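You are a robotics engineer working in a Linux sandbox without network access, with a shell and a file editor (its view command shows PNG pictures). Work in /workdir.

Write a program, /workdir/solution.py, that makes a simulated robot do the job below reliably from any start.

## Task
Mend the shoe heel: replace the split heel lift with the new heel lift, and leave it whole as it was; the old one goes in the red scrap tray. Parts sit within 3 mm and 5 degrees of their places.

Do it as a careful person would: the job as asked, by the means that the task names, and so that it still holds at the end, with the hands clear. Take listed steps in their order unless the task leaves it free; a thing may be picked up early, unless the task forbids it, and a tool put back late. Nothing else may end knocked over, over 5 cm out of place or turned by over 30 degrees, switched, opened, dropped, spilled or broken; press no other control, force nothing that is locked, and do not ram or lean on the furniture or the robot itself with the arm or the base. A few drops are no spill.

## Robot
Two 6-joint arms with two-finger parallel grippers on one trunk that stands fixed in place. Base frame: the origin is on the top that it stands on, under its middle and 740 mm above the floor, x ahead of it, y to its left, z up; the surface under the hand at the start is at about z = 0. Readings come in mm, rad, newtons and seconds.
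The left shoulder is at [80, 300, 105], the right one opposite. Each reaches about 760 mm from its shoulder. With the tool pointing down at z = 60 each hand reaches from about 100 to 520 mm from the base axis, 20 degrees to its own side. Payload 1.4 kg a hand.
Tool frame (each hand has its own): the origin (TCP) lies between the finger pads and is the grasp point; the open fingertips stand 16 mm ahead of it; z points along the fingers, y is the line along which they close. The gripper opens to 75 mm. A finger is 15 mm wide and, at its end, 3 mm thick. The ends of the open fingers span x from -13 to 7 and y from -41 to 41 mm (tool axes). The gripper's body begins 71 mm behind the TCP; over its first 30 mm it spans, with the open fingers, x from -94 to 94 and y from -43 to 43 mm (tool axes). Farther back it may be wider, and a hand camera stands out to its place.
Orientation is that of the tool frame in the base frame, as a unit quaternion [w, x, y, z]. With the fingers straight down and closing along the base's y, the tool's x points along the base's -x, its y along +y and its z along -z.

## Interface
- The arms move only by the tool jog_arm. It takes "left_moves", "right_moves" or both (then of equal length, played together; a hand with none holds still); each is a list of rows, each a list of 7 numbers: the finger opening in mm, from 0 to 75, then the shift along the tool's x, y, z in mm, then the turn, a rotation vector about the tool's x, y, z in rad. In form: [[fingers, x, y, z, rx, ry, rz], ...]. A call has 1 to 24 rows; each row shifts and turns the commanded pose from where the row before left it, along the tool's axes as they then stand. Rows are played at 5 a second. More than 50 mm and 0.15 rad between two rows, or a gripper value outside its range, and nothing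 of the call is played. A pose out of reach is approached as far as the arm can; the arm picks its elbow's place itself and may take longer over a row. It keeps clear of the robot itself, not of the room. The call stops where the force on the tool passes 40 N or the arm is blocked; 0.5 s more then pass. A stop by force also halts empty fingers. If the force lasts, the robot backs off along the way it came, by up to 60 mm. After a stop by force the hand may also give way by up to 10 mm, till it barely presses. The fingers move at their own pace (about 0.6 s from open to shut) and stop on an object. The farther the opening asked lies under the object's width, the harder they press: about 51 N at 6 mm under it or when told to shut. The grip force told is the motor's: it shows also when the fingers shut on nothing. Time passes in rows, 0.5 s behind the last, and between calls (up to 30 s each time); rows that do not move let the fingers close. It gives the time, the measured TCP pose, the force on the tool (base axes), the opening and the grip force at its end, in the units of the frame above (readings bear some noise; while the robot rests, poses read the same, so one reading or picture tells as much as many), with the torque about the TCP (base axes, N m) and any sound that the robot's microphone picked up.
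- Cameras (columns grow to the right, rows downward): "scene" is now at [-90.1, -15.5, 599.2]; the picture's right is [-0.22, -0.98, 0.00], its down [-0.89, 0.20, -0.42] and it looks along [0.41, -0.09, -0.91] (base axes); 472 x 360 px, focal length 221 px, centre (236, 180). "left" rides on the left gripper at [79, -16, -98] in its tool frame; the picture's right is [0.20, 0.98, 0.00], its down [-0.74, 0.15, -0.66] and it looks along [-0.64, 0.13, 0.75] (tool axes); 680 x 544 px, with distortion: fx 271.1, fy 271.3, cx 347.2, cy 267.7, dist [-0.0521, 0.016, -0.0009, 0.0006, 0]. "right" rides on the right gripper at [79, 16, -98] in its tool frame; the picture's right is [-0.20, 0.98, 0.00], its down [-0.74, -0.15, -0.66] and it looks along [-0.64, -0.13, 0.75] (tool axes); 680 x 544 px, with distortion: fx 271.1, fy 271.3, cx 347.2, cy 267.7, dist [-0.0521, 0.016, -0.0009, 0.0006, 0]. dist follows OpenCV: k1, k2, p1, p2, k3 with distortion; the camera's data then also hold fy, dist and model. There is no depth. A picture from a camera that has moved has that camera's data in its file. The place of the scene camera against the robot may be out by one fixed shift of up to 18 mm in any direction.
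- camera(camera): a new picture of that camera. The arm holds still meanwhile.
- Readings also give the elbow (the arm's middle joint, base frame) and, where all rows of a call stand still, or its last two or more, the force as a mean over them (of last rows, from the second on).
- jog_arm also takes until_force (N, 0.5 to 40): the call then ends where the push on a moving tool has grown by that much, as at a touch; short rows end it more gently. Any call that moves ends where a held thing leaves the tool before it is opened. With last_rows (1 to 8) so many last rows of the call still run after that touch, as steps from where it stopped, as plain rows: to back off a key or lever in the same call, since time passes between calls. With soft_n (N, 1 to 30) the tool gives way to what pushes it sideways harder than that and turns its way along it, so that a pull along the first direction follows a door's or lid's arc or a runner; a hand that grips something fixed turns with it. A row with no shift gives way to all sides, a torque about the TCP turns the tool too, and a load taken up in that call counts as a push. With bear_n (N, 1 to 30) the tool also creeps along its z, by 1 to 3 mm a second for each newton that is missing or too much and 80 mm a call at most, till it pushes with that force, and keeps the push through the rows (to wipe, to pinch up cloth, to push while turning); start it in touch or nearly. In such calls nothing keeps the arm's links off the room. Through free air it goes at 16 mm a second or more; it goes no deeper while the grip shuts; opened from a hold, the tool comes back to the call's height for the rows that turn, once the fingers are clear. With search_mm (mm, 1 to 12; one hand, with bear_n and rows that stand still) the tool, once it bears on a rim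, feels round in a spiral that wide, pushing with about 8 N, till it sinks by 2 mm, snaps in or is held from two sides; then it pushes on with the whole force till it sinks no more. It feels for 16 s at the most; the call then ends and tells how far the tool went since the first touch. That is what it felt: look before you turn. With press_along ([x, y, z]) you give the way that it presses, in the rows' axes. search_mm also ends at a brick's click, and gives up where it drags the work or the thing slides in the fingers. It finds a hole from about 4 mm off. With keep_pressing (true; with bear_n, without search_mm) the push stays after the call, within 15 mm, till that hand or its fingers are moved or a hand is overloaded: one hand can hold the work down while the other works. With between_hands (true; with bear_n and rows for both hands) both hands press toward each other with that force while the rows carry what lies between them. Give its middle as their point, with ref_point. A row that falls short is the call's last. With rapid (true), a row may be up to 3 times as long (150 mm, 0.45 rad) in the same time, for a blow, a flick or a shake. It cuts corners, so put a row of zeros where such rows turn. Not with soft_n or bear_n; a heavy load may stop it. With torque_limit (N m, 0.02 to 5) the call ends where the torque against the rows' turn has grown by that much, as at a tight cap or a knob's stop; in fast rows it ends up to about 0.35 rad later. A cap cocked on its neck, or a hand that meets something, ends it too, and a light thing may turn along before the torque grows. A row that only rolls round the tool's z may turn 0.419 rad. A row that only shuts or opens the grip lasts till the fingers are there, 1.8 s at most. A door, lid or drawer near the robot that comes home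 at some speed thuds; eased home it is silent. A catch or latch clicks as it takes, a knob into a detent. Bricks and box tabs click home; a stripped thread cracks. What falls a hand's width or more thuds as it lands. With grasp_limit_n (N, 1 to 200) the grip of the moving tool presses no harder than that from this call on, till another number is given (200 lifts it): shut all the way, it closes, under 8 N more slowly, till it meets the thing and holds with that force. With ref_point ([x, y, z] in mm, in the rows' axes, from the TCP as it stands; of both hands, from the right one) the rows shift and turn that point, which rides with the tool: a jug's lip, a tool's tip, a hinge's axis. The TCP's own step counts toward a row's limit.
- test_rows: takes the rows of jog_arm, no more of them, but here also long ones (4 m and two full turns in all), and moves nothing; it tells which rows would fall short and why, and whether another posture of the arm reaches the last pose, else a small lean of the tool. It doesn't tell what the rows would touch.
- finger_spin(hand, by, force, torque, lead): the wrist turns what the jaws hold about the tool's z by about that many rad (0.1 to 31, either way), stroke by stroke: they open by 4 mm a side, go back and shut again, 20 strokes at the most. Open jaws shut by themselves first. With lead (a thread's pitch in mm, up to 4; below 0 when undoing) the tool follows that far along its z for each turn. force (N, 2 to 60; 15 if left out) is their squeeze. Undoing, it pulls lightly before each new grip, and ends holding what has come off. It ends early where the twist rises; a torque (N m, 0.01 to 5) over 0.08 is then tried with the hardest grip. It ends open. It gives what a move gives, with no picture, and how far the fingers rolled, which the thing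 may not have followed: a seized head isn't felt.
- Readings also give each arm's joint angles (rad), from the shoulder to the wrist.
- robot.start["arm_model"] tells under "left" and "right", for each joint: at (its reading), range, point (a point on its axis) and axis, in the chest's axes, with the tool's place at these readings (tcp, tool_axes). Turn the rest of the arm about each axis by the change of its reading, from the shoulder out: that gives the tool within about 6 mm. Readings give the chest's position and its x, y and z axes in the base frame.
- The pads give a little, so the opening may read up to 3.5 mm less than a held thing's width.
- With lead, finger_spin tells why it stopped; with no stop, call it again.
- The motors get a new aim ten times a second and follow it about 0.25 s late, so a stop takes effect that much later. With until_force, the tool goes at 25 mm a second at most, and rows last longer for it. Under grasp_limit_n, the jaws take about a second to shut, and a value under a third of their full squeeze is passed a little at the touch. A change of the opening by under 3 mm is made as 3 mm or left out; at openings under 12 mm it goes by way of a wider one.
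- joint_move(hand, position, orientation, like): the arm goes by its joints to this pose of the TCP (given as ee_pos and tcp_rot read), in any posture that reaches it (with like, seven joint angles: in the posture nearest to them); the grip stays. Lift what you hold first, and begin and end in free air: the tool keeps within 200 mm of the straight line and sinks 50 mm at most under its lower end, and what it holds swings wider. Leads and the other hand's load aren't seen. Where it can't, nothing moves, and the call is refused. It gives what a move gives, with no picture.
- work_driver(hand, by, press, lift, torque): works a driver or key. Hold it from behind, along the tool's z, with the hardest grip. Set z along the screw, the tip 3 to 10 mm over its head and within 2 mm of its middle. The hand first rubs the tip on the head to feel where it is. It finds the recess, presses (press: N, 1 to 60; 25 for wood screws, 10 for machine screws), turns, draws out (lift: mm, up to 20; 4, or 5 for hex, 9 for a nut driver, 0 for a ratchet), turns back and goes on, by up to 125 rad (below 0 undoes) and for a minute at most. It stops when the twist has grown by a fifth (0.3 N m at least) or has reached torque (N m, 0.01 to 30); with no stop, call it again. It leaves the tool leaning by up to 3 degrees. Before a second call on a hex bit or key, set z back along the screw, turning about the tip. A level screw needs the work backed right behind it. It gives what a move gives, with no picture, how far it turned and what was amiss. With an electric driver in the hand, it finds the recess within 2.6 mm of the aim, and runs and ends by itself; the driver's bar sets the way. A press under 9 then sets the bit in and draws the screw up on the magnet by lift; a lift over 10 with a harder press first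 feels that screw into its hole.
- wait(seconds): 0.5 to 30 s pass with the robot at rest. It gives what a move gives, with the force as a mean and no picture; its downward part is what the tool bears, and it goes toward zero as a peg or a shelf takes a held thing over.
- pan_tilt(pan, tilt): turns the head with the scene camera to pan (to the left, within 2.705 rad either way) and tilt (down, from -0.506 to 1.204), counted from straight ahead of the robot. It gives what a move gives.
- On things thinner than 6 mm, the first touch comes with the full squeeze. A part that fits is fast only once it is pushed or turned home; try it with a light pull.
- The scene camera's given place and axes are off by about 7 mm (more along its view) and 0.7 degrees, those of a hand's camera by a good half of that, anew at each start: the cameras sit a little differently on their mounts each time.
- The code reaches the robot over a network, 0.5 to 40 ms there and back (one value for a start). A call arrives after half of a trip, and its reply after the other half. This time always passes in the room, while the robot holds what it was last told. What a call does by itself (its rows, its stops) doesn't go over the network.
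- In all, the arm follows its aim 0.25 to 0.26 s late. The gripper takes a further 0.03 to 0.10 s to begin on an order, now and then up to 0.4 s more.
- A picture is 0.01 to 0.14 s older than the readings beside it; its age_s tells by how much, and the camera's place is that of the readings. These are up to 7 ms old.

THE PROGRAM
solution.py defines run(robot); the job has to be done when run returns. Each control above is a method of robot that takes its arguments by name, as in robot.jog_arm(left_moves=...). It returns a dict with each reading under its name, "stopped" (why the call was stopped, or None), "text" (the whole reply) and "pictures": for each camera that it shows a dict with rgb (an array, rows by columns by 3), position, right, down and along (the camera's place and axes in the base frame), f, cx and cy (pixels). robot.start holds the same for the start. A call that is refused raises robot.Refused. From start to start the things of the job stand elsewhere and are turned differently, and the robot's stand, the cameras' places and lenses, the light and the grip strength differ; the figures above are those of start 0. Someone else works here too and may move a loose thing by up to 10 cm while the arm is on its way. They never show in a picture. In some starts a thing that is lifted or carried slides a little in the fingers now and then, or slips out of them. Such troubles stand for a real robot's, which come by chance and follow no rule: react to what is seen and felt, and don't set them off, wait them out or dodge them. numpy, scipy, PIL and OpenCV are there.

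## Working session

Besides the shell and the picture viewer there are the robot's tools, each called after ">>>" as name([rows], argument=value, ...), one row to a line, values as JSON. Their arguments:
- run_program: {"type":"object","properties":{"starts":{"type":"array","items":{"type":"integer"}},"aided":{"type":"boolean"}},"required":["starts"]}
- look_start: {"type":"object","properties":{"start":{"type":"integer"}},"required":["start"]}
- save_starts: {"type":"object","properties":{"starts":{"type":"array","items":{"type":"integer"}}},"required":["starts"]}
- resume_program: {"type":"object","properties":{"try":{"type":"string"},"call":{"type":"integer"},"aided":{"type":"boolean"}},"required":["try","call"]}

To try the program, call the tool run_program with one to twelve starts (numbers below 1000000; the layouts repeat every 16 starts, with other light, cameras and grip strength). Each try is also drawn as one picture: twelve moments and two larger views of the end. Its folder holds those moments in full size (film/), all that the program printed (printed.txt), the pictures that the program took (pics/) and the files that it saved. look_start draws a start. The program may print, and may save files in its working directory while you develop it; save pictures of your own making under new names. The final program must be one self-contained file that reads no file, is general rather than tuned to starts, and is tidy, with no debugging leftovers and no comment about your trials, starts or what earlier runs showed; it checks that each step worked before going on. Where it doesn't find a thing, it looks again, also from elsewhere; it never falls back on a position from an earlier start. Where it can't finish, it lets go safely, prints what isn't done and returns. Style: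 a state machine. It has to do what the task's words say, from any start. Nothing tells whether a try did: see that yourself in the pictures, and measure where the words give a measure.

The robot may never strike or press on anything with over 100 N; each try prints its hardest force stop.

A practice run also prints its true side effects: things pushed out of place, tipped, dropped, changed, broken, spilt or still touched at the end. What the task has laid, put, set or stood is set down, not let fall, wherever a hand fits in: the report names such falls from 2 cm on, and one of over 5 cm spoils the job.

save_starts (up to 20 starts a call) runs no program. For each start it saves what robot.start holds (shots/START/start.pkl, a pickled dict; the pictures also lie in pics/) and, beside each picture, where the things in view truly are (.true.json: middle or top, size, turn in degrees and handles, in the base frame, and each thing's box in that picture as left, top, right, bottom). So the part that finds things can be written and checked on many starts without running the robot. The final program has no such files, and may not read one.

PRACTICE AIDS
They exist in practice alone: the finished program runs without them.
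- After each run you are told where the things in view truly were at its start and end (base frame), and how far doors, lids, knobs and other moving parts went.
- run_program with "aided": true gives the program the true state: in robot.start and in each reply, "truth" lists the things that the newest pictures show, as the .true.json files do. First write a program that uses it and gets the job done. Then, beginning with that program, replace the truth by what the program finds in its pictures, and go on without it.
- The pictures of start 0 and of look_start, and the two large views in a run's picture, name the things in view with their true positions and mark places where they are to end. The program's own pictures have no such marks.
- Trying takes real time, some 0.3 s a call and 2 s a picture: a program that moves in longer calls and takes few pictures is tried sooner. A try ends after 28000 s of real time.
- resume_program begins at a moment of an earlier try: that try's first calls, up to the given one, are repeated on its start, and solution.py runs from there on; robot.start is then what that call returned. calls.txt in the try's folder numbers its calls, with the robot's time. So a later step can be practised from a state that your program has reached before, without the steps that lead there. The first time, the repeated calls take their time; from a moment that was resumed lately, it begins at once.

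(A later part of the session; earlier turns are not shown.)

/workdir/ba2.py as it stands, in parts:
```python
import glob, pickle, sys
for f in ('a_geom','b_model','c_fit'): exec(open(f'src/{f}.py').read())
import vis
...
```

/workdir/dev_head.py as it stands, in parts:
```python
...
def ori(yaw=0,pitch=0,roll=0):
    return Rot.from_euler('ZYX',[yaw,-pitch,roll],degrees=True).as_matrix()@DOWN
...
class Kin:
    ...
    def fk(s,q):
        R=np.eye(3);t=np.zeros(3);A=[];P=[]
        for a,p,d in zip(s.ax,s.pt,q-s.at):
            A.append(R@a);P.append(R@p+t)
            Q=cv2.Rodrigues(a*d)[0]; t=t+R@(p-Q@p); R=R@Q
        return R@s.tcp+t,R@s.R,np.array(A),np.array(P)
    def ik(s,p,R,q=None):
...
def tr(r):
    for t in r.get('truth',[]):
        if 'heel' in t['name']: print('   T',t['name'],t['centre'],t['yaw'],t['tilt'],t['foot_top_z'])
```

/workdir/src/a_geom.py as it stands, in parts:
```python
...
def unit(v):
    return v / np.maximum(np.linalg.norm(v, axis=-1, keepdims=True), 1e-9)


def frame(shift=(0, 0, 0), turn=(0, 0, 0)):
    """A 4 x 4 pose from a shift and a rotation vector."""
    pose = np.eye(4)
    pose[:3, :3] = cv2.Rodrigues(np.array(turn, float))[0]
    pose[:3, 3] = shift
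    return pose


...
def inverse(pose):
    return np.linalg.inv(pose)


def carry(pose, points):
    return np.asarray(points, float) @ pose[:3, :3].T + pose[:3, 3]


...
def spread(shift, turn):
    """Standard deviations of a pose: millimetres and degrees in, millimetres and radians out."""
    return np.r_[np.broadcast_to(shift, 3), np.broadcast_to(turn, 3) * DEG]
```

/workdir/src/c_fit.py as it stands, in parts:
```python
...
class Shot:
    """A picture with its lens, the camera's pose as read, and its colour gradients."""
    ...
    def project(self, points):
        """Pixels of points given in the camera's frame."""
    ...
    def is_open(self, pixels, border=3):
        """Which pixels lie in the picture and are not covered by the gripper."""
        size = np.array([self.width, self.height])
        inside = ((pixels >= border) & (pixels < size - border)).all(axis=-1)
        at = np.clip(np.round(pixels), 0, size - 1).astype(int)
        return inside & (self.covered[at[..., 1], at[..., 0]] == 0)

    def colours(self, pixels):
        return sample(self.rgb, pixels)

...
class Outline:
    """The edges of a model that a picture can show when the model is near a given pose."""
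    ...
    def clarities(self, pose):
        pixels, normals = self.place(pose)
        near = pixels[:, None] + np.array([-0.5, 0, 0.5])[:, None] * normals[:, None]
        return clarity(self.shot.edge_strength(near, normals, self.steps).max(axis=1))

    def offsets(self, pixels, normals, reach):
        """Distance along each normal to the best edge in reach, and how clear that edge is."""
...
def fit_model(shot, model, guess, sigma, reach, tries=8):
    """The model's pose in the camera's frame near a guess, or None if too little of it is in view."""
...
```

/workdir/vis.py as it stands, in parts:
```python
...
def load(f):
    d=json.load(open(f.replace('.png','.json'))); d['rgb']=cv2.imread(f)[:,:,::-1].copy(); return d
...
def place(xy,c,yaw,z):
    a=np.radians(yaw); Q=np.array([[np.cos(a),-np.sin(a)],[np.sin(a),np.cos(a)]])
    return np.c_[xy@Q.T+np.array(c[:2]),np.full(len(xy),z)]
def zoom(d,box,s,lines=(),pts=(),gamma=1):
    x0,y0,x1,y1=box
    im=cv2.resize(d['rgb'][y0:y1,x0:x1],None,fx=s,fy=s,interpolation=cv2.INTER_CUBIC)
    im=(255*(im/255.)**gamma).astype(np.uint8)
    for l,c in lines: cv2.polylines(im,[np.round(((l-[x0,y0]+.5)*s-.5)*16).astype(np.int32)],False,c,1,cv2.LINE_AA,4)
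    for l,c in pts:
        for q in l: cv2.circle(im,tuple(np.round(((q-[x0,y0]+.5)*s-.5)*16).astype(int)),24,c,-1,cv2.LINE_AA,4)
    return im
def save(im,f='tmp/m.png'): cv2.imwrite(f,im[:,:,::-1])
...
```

```bash
cd /workdir; cat > ba3.py <<'EOF'
import glob, pickle, sys
for f in ('a_geom','b_model','c_fit'): exec(open(f'src/{f}.py').read())
import vis
np.set_printoptions(precision=2,suppress=True,linewidth=150)
M={'left':frame([78.6,-16.4,-98.1],[-0.5994, -0.4875, 1.304]),'right':frame([78.6,16.4,-98.1],[-0.5146, -0.6329, 1.6899])}
V0=np.array([[[6,26,-51],[6,8,-12],[5,2,16],[5,0,16],[-6,0,16],[-25,0,-30]],[[5,25,-46],[6,6,-12],[5,2,16],[5,0,16],[-6,0,16],[-30,0,-30]]],float)
N=[12,8,2,3,14]
def edges(V,hand,w):
    out=[]
    for sg,v in zip((-1,1),V):
        s=sg*(1 if hand=='left' else -1)
        p=(v+[0,w/2,0])*[1,s,1]
        for k,(a,b) in enumerate(zip(p[:-1],p[1:])):
            if k>2 and w<45: continue
            t=(np.arange(N[k])+.7)/(N[k]+.4); T=unit(b-a)*s
            out.append(np.c_[a+t[:,None]*(b-a),np.tile(np.r_[T,DARK_INSIDE,0],(N[k],1))])
    return np.vstack(out)
D=[]
for s in range(16):
    for h in M: D.append((Shot(vis.load(f'shots/{s}/pics/000_{h}.png')),h,75,(s,h)))
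for s in (0,9):
    for h in M:
        for f,w in zip(sorted(glob.glob(f'runs/009_start{s}/pics/*{h}.png'))[1:5],(75,50,25,0)): D.append((Shot(vis.load(f)),h,w,(s,h)))
ids=sorted(set(d[3] for d in D)); V=V0.copy(); n=V.size
sg=np.full(V.shape,3.); sg[:,3:,1]=.3; sg[:,2:5,2]=1.5; sg=sg.ravel()
for rnd in range(4):
    T={}
    for s,h,w,i in D:
        if w==75:
            f=fit_model(s,lambda e:(edges(V,h,75),[]),inverse(M[h]),spread(4,.4),20); T[i]=f.pose
    for reach in (4,3,2,1.5):
        Q=[]
        for s,h,w,i in D:
            o=Outline(s,lambda e:(edges(V,h,w),[]),T[i]); px,nr=o.place(T[i]); off,cl=o.offsets(px,nr,reach); Q.append((px+off[:,None]*nr,nr,np.sqrt(cl)))
        def res(v):
            out=[];pr=[]
            P={i:inverse(inverse(T[i])@frame(v[n+6*k:n+6*k+3],v[n+6*k+3:n+6*k+6]/100)) for k,i in enumerate(ids)}
            for (s,h,w,i),(q,nr,wt) in zip(D,Q): out.append(((s.project(carry(P[i],edges(v[:n].reshape(V.shape),h,w)[:,:3]))-q)*nr).sum(1)*wt)
            for i in ids: pr.append(gap(M[i[1]],inverse(P[i]))/spread([2,2,3],.3))
            return np.concatenate(out+pr+[(v[:n]-V0.ravel())/sg])
        v=np.r_[V.ravel(),np.zeros(6*len(ids))]; r0=res(v); J=np.zeros((len(r0),len(v)))
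        own=np.r_[np.concatenate([[ids.index(d[3])]*len(q[0]) for d,q in zip(D,Q)]),np.repeat(range(len(ids)),6),[-1]*n]; m=len(r0)-n-6*len(ids)
        for j in range(n): u=v.copy();u[j]+=1e-4;J[:,j]=(res(u)-r0)/1e-4
        for j in range(6):
            u=v.copy();u[n+j::6]+=1e-4;c=(res(u)-r0)/1e-4
            for k in range(len(ids)): J[own==k,n+6*k+j]=c[own==k]
        d=np.zeros(len(v))
        for it in range(6):
            w=1/((.25*reach)**2+(r0+J@d)**2)/2; w[m:]=1; d=-np.linalg.solve(J.T@(J*w[:,None]),J.T@(w*r0))
        V=V+d[:n].reshape(V.shape)
        T={i:inverse(inverse(T[i])@frame(d[n+6*k:n+6*k+3],d[n+6*k+3:n+6*k+6]/100)) for k,i in enumerate(ids)}
    print(np.median(np.abs(r0[:m])))
print(V.round(1).tolist())
E=np.array([gap(M[i[1]],inverse(T[i]))/spread(1,1) for i in ids]); print(E.mean(0),E.std(0)); print(E[:6])
ims=[]
for k in (0,3,12,33):
    s,h,w,i=D[k]; o=Outline(s,lambda e:(edges(V,h,w),[]),T[i]);px=o.place(T[i])[0];c=o.clarities(T[i])>.4
    ims.append(vis.zoom({'rgb':s.rgb.astype(np.uint8)},(110,195,590,400),2,pts=[(px[c],(0,255,0)),(px[~c],(255,0,255))],gamma=.7))
vis.save(np.vstack([np.hstack(ims[:2]),np.hstack(ims[2:])]))
EOF
time python3 ba3.py
```

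```text
0.1263763727091331
0.1271571806138431
0.12698737961749992
0.12676710003053493
[[[6.5, 24.5, -51.6], [6.4, 7.5, -10.7], [6.6, 2.4, 16.9], [6.3, -0.2, 16.0], [-7.8, -0.2, 15.3], [-34.0, 0.4, -23.8]], [[9.2, 20.0, -48.0], [9.0, 5.9, -13.5], [8.2, 1.9, 14.4], [6.6, -0.0, 15.5], [-5.1, 0.2, 15.6], [-36.3, 0.2, -25.2]]]
[ 0.43 -0.06 -0.09  0.    0.04  0.04] [2.1  2.03 3.64 0.19 0.13 0.27]
[[ 2.41  1.25 -3.78  0.38 -0.07  0.35]
 [-0.06 -0.7  -2.44  0.1   0.15  0.13]
 [-2.55  3.1  -0.12 -0.11 -0.06  0.11]
 [-1.88 -0.13  5.1  -0.26  0.16 -0.16]
 [ 2.89 -0.43 -6.8  -0.09  0.33  0.39]
 [-2.77 -2.54 -7.61  0.12  0.07 -0.06]]
real	0m20.608s
user	0m22.088s
sys	0m0.647s
```

View /workdir/tmp/m.png

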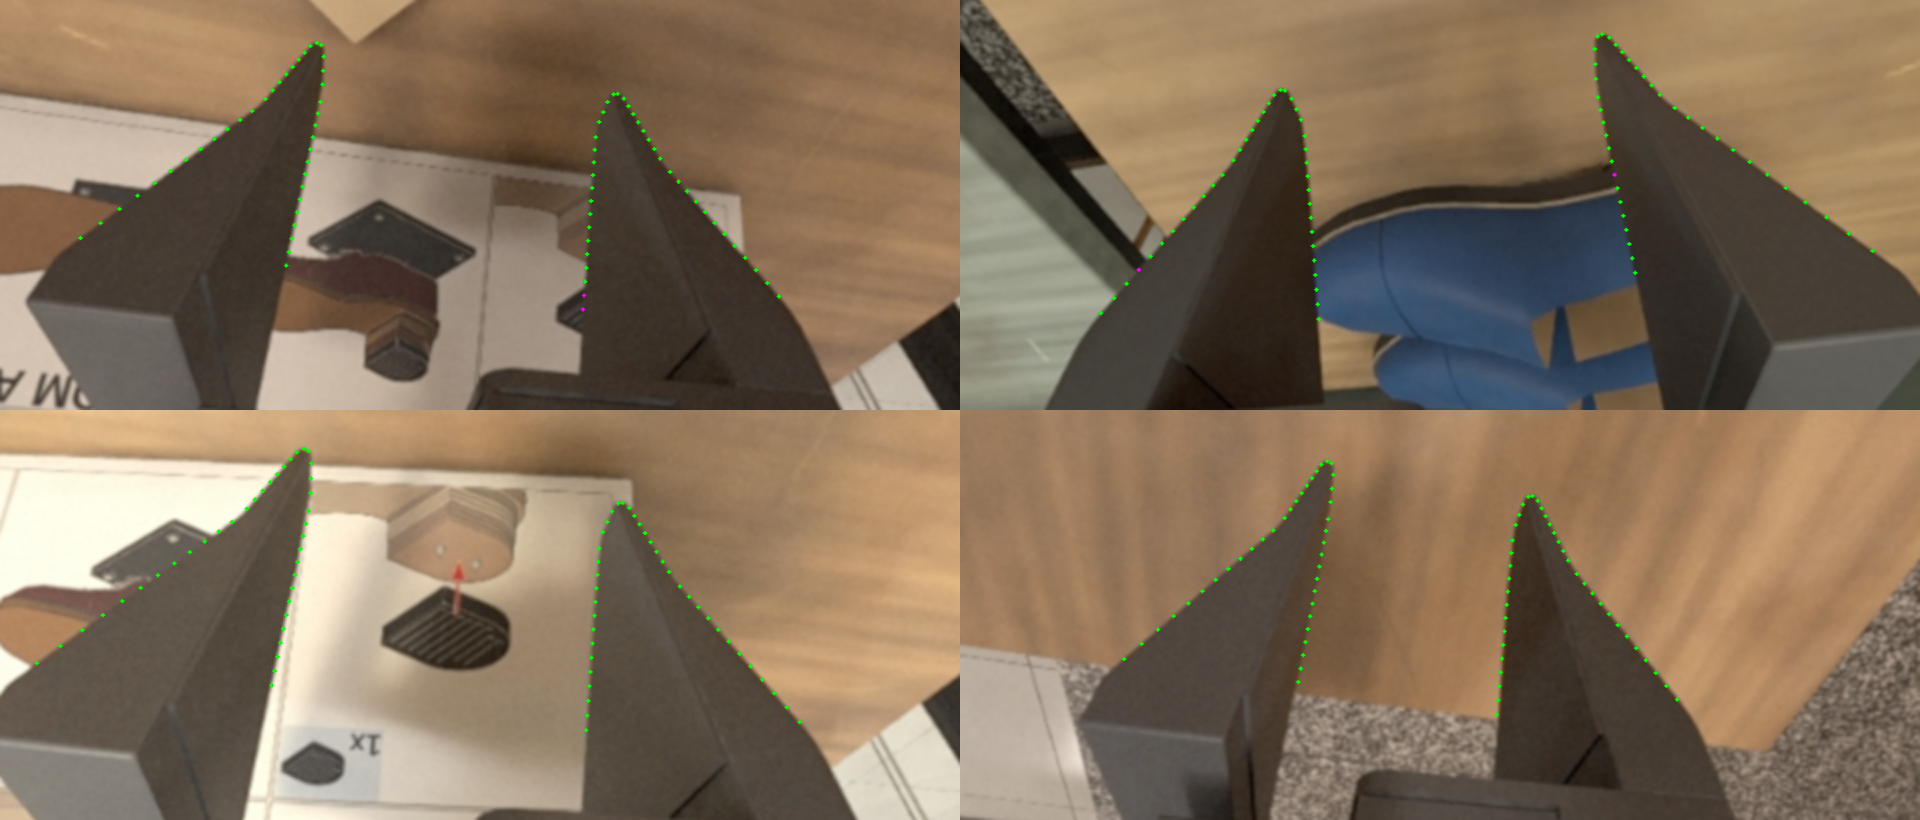

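```bash
cd /workdir; cat > col.py <<'EOF'
import pickle,json
for f in ('a_geom','b_model','c_fit'): exec(open(f'src/{f}.py').read())
import vis
np.set_printoptions(precision=2,suppress=True,linewidth=170)
def feat(c):
    l=np.log(c+6); return np.stack([l.mean(-1),l[...,0]-l[...,1],l[...,1]-l[...,2]],-1)
for s in range(16):
  for cam in ('scene','left'):
    sh=Shot(vis.load(f'shots/{s}/pics/000_{cam}.png')); tr={t['name']:t for t in json.load(open(f'shots/{s}/pics/000_{cam}.true.json'))['things'] if 'centre' in t}
    g=np.stack(np.meshgrid(np.arange(100,420,5),np.arange(-200,450,5),[0]),-1).reshape(-1,3); px=sh.project(carry(inverse(sh.pose),g)); c=sh.colours(px[sh.is_open(px)]); f=feat(c)
    w=np.median(f[(f[:,1]>.12)&(f[:,1]<.6)&(f[:,2]>.15)&(c[:,0]>70)],0)
    o=f'{s} {cam} wood {w}'
    for n in ('new heel lift','narrow heel lift','rubber heel tip','red scrap tray'):
        if n in tr:
            x0,y0,x1,y1=tr[n]['box']; cx,cy=(x0+x1)//2,(y0+y1)//2; r=max(2,(x1-x0)//6)
            if 0<cx<sh.width and 0<cy<sh.height: o+=f' {n[:4]} {feat(np.median(sh.rgb[max(cy-r,0):cy+r,max(cx-r,0):cx+r].reshape(-1,3),0))-w}'
    print(o)
EOF
python3 col.py; python3 - <<'EOF'
import re,pickle,numpy as np,sys
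sys.path.insert(0,'/workdir')
from dev_head import *
K=Kin(pickle.load(open('/workdir/shots/0/start.pkl','rb')),'left')
A=[];B=[]
for l in open('/workdir/runs/004_start0/printed.txt'):
    m=re.match(r'left go \[(.*?)\] err \[(.*?)\] \[(.*?)\] F \[(.*?)\]',l)
    if not m: continue
    p,e,r=[np.array(m.group(i).split(),float) for i in (1,2,3)];F=np.array(m.group(4).split(','),float)
    if abs(p[1]-71)>20: continue
    R=ori(-90,25);q0=np.array([.8,-.07,1.7,1.2,1.26,-.72]);qc=K.ik(p,R,q0)[0];q=K.ik(p+e,Rot.from_rotvec(np.radians(r)).as_matrix()@R,q0)[0]
    pc,Rc,Ax,P=K.fk(q);J=np.vstack([np.cross(Ax,pc-P).T/1000,Ax.T]);A.append((np.linalg.inv(J).T*(q-qc))[:3]);B.append(F)
A=np.array(A);B=np.array(B);A=(A-A.mean(0)).reshape(-1,6);B=(B-B.mean(0)).ravel()
x=np.linalg.lstsq(A,B,rcond=None)[0];print(x,np.std(A@x-B),np.sqrt(np.diag(np.linalg.inv(A.T@A)))*.5)
EOF
```

```text
0 scene wood [4.69 0.34 0.38] new  [ 0.24 -0.08 -0.01] narr [ 0.32 -0.23 -0.28] rubb [-0.67 -0.24 -0.33] red  [-0.3   0.71 -0.29]
[ 7.42 18.87 12.93  1.37 -2.56  5.23] 0.5444436742539742 [ 9.51  1.69  0.88  1.22 21.39  6.85]Traceback (most recent call last):
  File "/workdir/col.py", line 15, in <module>
    x0,y0,x1,y1=tr[n]['box']; cx,cy=(x0+x1)//2,(y0+y1)//2; r=max(2,(x1-x0)//6)
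                ~~~~~^^^^^^^
KeyError: 'box'
```

```bash
cd /workdir; ls -la . src runs; cat src/a_geom.py; cat src/b_model.py
```

```text
.:
total 80
drwxr-xr-x  8 agent agent 4096 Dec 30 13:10 .
drwxr-xr-x 22 root  root  4096 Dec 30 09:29 ..
-rw-r--r--  1 agent agent 7445 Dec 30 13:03 ba.py
-rw-r--r--  1 agent agent 3596 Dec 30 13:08 ba2.py
-rw-r--r--  1 agent agent 3368 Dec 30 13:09 ba3.py
-rw-r--r--  1 agent agent 1108 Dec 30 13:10 col.py
-rw-r--r--  1 agent agent 4263 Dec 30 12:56 dev_head.py
-rw-r--r--  1 agent agent 1835 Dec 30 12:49 kin.py
-rw-r--r--  1 agent agent 1056 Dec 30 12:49 mont.py
drwxr-xr-x  2 agent agent 4096 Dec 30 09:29 pics
drwxr-xr-x 11 agent agent 4096 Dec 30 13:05 runs
drwxr-xr-x 18 agent agent 4096 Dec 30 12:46 shots
-rw-r--r--  1 agent agent 4743 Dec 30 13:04 solution.py
drwxr-xr-x  2 agent agent 4096 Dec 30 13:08 src
drwxr-xr-x  3 agent agent 4096 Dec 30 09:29 start0
drwxr-xr-x  2 agent agent 4096 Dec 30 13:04 tmp
-rw-r--r--  1 agent agent 1819 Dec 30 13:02 vis.py

runs:
total 44
drwxr-xr-x 11 agent agent 4096 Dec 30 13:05 .
drwxr-xr-x  8 agent agent 4096 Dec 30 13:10 ..
drwxr-xr-x  3 agent agent 4096 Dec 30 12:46 002_start1
drwxr-xr-x  4 agent agent 4096 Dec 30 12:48 003_start0
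drwxr-xr-x  4 agent agent 4096 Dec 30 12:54 004_start0
drwxr-xr-x  4 agent agent 4096 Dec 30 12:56 005_start0
drwxr-xr-x  4 agent agent 4096 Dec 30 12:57 006_start0
drwxr-xr-x  4 agent agent 4096 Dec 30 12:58 007_start0
drwxr-xr-x  4 agent agent 4096 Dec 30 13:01 008_start0
drwxr-xr-x  4 agent agent 4096 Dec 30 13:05 009_start0
drwxr-xr-x  4 agent agent 4096 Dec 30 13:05 009_start9

src:
total 32
drwxr-xr-x 2 agent agent 4096 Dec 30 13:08 .
drwxr-xr-x 8 agent agent 4096 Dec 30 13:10 ..
-rw-r--r-- 1 agent agent 1656 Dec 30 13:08 a_geom.py
-rw-r--r-- 1 agent agent 5405 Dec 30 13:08 b_model.py
-rw-r--r-- 1 agent agent 8816 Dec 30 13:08 c_fit.py
from collections import namedtuple

import cv2
import numpy as np
from scipy.spatial.transform import Rotation

DEG = np.pi / 180
X, Y, Z = np.eye(3)


# ---------------------------------------------------------------- frames

def unit(v):
    return v / np.maximum(np.linalg.norm(v, axis=-1, keepdims=True), 1e-9)


def frame(shift=(0, 0, 0), turn=(0, 0, 0)):
    """A 4 x 4 pose from a shift and a rotation vector."""
    pose = np.eye(4)
    pose[:3, :3] = cv2.Rodrigues(np.array(turn, float))[0]
    pose[:3, 3] = shift
    return pose


def frame_of_axes(origin, x, y, z):
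    u, _, vt = np.linalg.svd(np.array([x, y, z], float).T)
    pose = frame(origin)
    pose[:3, :3] = u @ vt
    return pose


def inverse(pose):
    return np.linalg.inv(pose)


def carry(pose, points):
    return np.asarray(points, float) @ pose[:3, :3].T + pose[:3, 3]


def turn_of(matrix):
    return Rotation.from_matrix(matrix[:3, :3]).as_rotvec()


def gap(a, b):
    """Shift and turn that lead from pose a to pose b, in the axes of a."""
    step = inverse(a) @ b
    return np.r_[step[:3, 3], turn_of(step)]


def raised(pose, height):
    return frame(Z * height) @ pose


def heading(pose):
    return np.arctan2(pose[1, 0], pose[0, 0])


def tilt(pose):
    return np.arccos(np.clip(pose[2, 2], -1, 1))


def level(pose, height):
    """The same place and heading, lying flat at the given height."""
    return frame([*pose[:2, 3], height], Z * heading(pose))


def spread(shift, turn):
    """Standard deviations of a pose: millimetres and degrees in, millimetres and radians out."""
    return np.r_[np.broadcast_to(shift, 3), np.broadcast_to(turn, 3) * DEG]


# ---------------------------------------------------------------- shapes
# An edge point is a row: place, tangent, expected colour step outward (zero: any), rounding radius.
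# A part's origin is on its underside between its holes; x runs to its straight front, z up.
# The stand's origin is on the heel seat between the pins, with the same axes.

Part = namedtuple('Part', 'name length width height holes')
TIP = Part('rubber heel tip', 56.0, 54.0, 11.0, False)
SOUND = Part('sound heel lift', 57.0, 56.0, 12.0, True)
SPLIT = Part('split heel lift', 58.0, 58.0, 12.0, True)
NEW = Part('new heel lift', 58.0, 58.0, 12.0, True)
NARROW = Part('narrow heel lift', 53.0, 48.0, 12.0, True)
G = dict(front=26.0, pin=12.0, pr=2.0, hr=2.6, sL=59.0, sW=60.0, sH=6.0, pa=-35.0, pb=97.0, pc=57.0, ph=12.0, rho=2.5,
         b0=-25.0, b1=87.0, by=46.0, bz=14.5, br=4.8, L1=58.0, W1=58.0, L2=57.0, W2=56.0, L3=56.0, W3=54.0, H3=11.0, tz=102.0)
ANY = np.zeros(3)
DARK_INSIDE = unit(np.ones(3))
GREY_ON_WOOD = unit(np.array([1.0, 0.45, 0.0]))


def edge_rows(flat, normals, height, step=ANY, radius=0.0):
    """Edge points along a level outline given by its points and outward normals."""
    one = np.ones(len(flat))
    return np.c_[flat, height * one, -normals[:, 1], normals[:, 0], 0 * one, np.outer(one, step), radius * one]


def heel_shape(length, width):
    """Points and outward normals round a heel lift."""
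    half = width / 2
    centre = G['front'] - length + half
    across, along = np.linspace(-0.92, 0.92, 14) * half, np.linspace(centre + 2, G['front'] - 2, 7)
    angle = np.linspace(92, 268, 24) * DEG
    rays = np.c_[np.cos(angle), np.sin(angle)]
    flat = np.vstack([np.c_[np.full(14, G['front']), across], np.c_[along[::-1], np.full(7, half)],
                      rays * half + [centre, 0], np.c_[along, np.full(7, -half)]])
    return flat, np.vstack([np.tile([1, 0], (14, 1)), np.tile([0, 1], (7, 1)), rays, np.tile([0, -1], (7, 1))])


def ring_shape(x, y, radius):
    angle = np.arange(8) * 45 * DEG
    rays = np.c_[np.cos(angle), np.sin(angle)]
    return rays * radius + [x, y], rays


def box_shape(back, front, half, count=16):
    along, across = np.linspace(back + 7, front - 7, count), np.linspace(7 - half, half - 7, count)
    one = np.ones(count)
    flat = np.vstack([np.c_[front * one, across], np.c_[along, half * one],
                      np.c_[back * one, across], np.c_[along, -half * one]])
    return flat, np.repeat([[1, 0], [0, 1], [-1, 0], [0, -1]], count, axis=0)


def facing(shape, eye):
    flat, normals = shape
    return (unit(eye[:2] - flat) * normals).sum(axis=1)


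def solid_of(shape, bottom, top, pose=np.eye(4)):
    """The planes (normal, distance) round an upright prism."""
    flat, normals = shape
    planes = np.vstack([np.c_[normals, np.zeros(len(flat)), (flat * normals).sum(axis=1)],
                        [0, 0, 1, top], [0, 0, -1, -bottom]])
    normals = planes[:, :3] @ pose[:3, :3].T
    return np.c_[normals, planes[:, 3] + normals @ pose[:3, 3]]


def hole_edges(height):
    return [edge_rows(*ring_shape(x, 0, G['hr']), height, DARK_INSIDE) for x in (-G['pin'], G['pin'])]


def part_model(part, solids=()):
    """A loose part: its upper rim, its holes and the near side of its lower rim."""
    shape = heel_shape(part.length, part.width)

    def model(eye):
        edges = [edge_rows(*shape, part.height), edge_rows(*shape, 0.0)[facing(shape, eye) > 0.2]]
        return np.vstack(edges + (hole_edges(part.height) if part.holes else [])), list(solids)
    return model


def pin_edges(eye, bottom):
    heights = np.arange(bottom + 2, 25.0, 2.5)
    return [np.array([[x, 0, z, 0, 0, way, *ANY, G['pr']] for z in heights])
            for x in (-G['pin'], G['pin']) for way in (-1, 1)]


def stand_model(stack, solids=(), eye0=None):
    """The stand's plate and bolts, the heel seat, the parts stacked on it and the pins."""
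    def model(eye):
        e = eye if eye0 is None else eye0
        rho, table = G['rho'], -G['tz']
        plate = box_shape(G['pa'] + rho, G['pb'] - rho, G['pc'] - rho)
        near = facing(plate, e) > 0
        edges = [edge_rows(*plate, table + rho, GREY_ON_WOOD, rho)[near],
                 edge_rows(*plate, table + G['ph'] - rho, GREY_ON_WOOD, rho)[~near]]
        edges += [edge_rows(*ring_shape(x, y, G['br']), table + G['bz'], -DARK_INSIDE)
                  for x in (G['b0'], G['b1']) for y in (-G['by'], G['by'])]
        seat = heel_shape(G['sL'], G['sW'])
        side = facing(seat, e)
        edges.append(edge_rows(*seat, -G['sH'], DARK_INSIDE)[side > 0.1])
        shoe = box_shape(-36.0, 250.0, 37.0, 2)
        hiding = [solid_of(shoe, -75.0, -G['sH'] - 0.5), solid_of(seat, -G['sH'], 0.0)]
        if not stack:
            edges += [edge_rows(*seat, 0.0, DARK_INSIDE)[side < -0.05], edge_rows(*seat, 0.0)[side > 0.3]]
        height = 0.0
        for k, part in enumerate(stack):
            shape = heel_shape(G['L%d' % (k + 1)], G['W%d' % (k + 1)])
            h = G['H3'] if k == 2 else 12.0
            edges.append(edge_rows(*shape, height)[facing(shape, e) > 0.2])
            hiding.append(solid_of(shape, height, height + h))
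            height += h
        if stack:
            edges.append(edge_rows(*shape, height))
        if len(stack) < 2:
            edges += pin_edges(e, height)
        return np.vstack(edges), hiding + list(solids)
    return model
```

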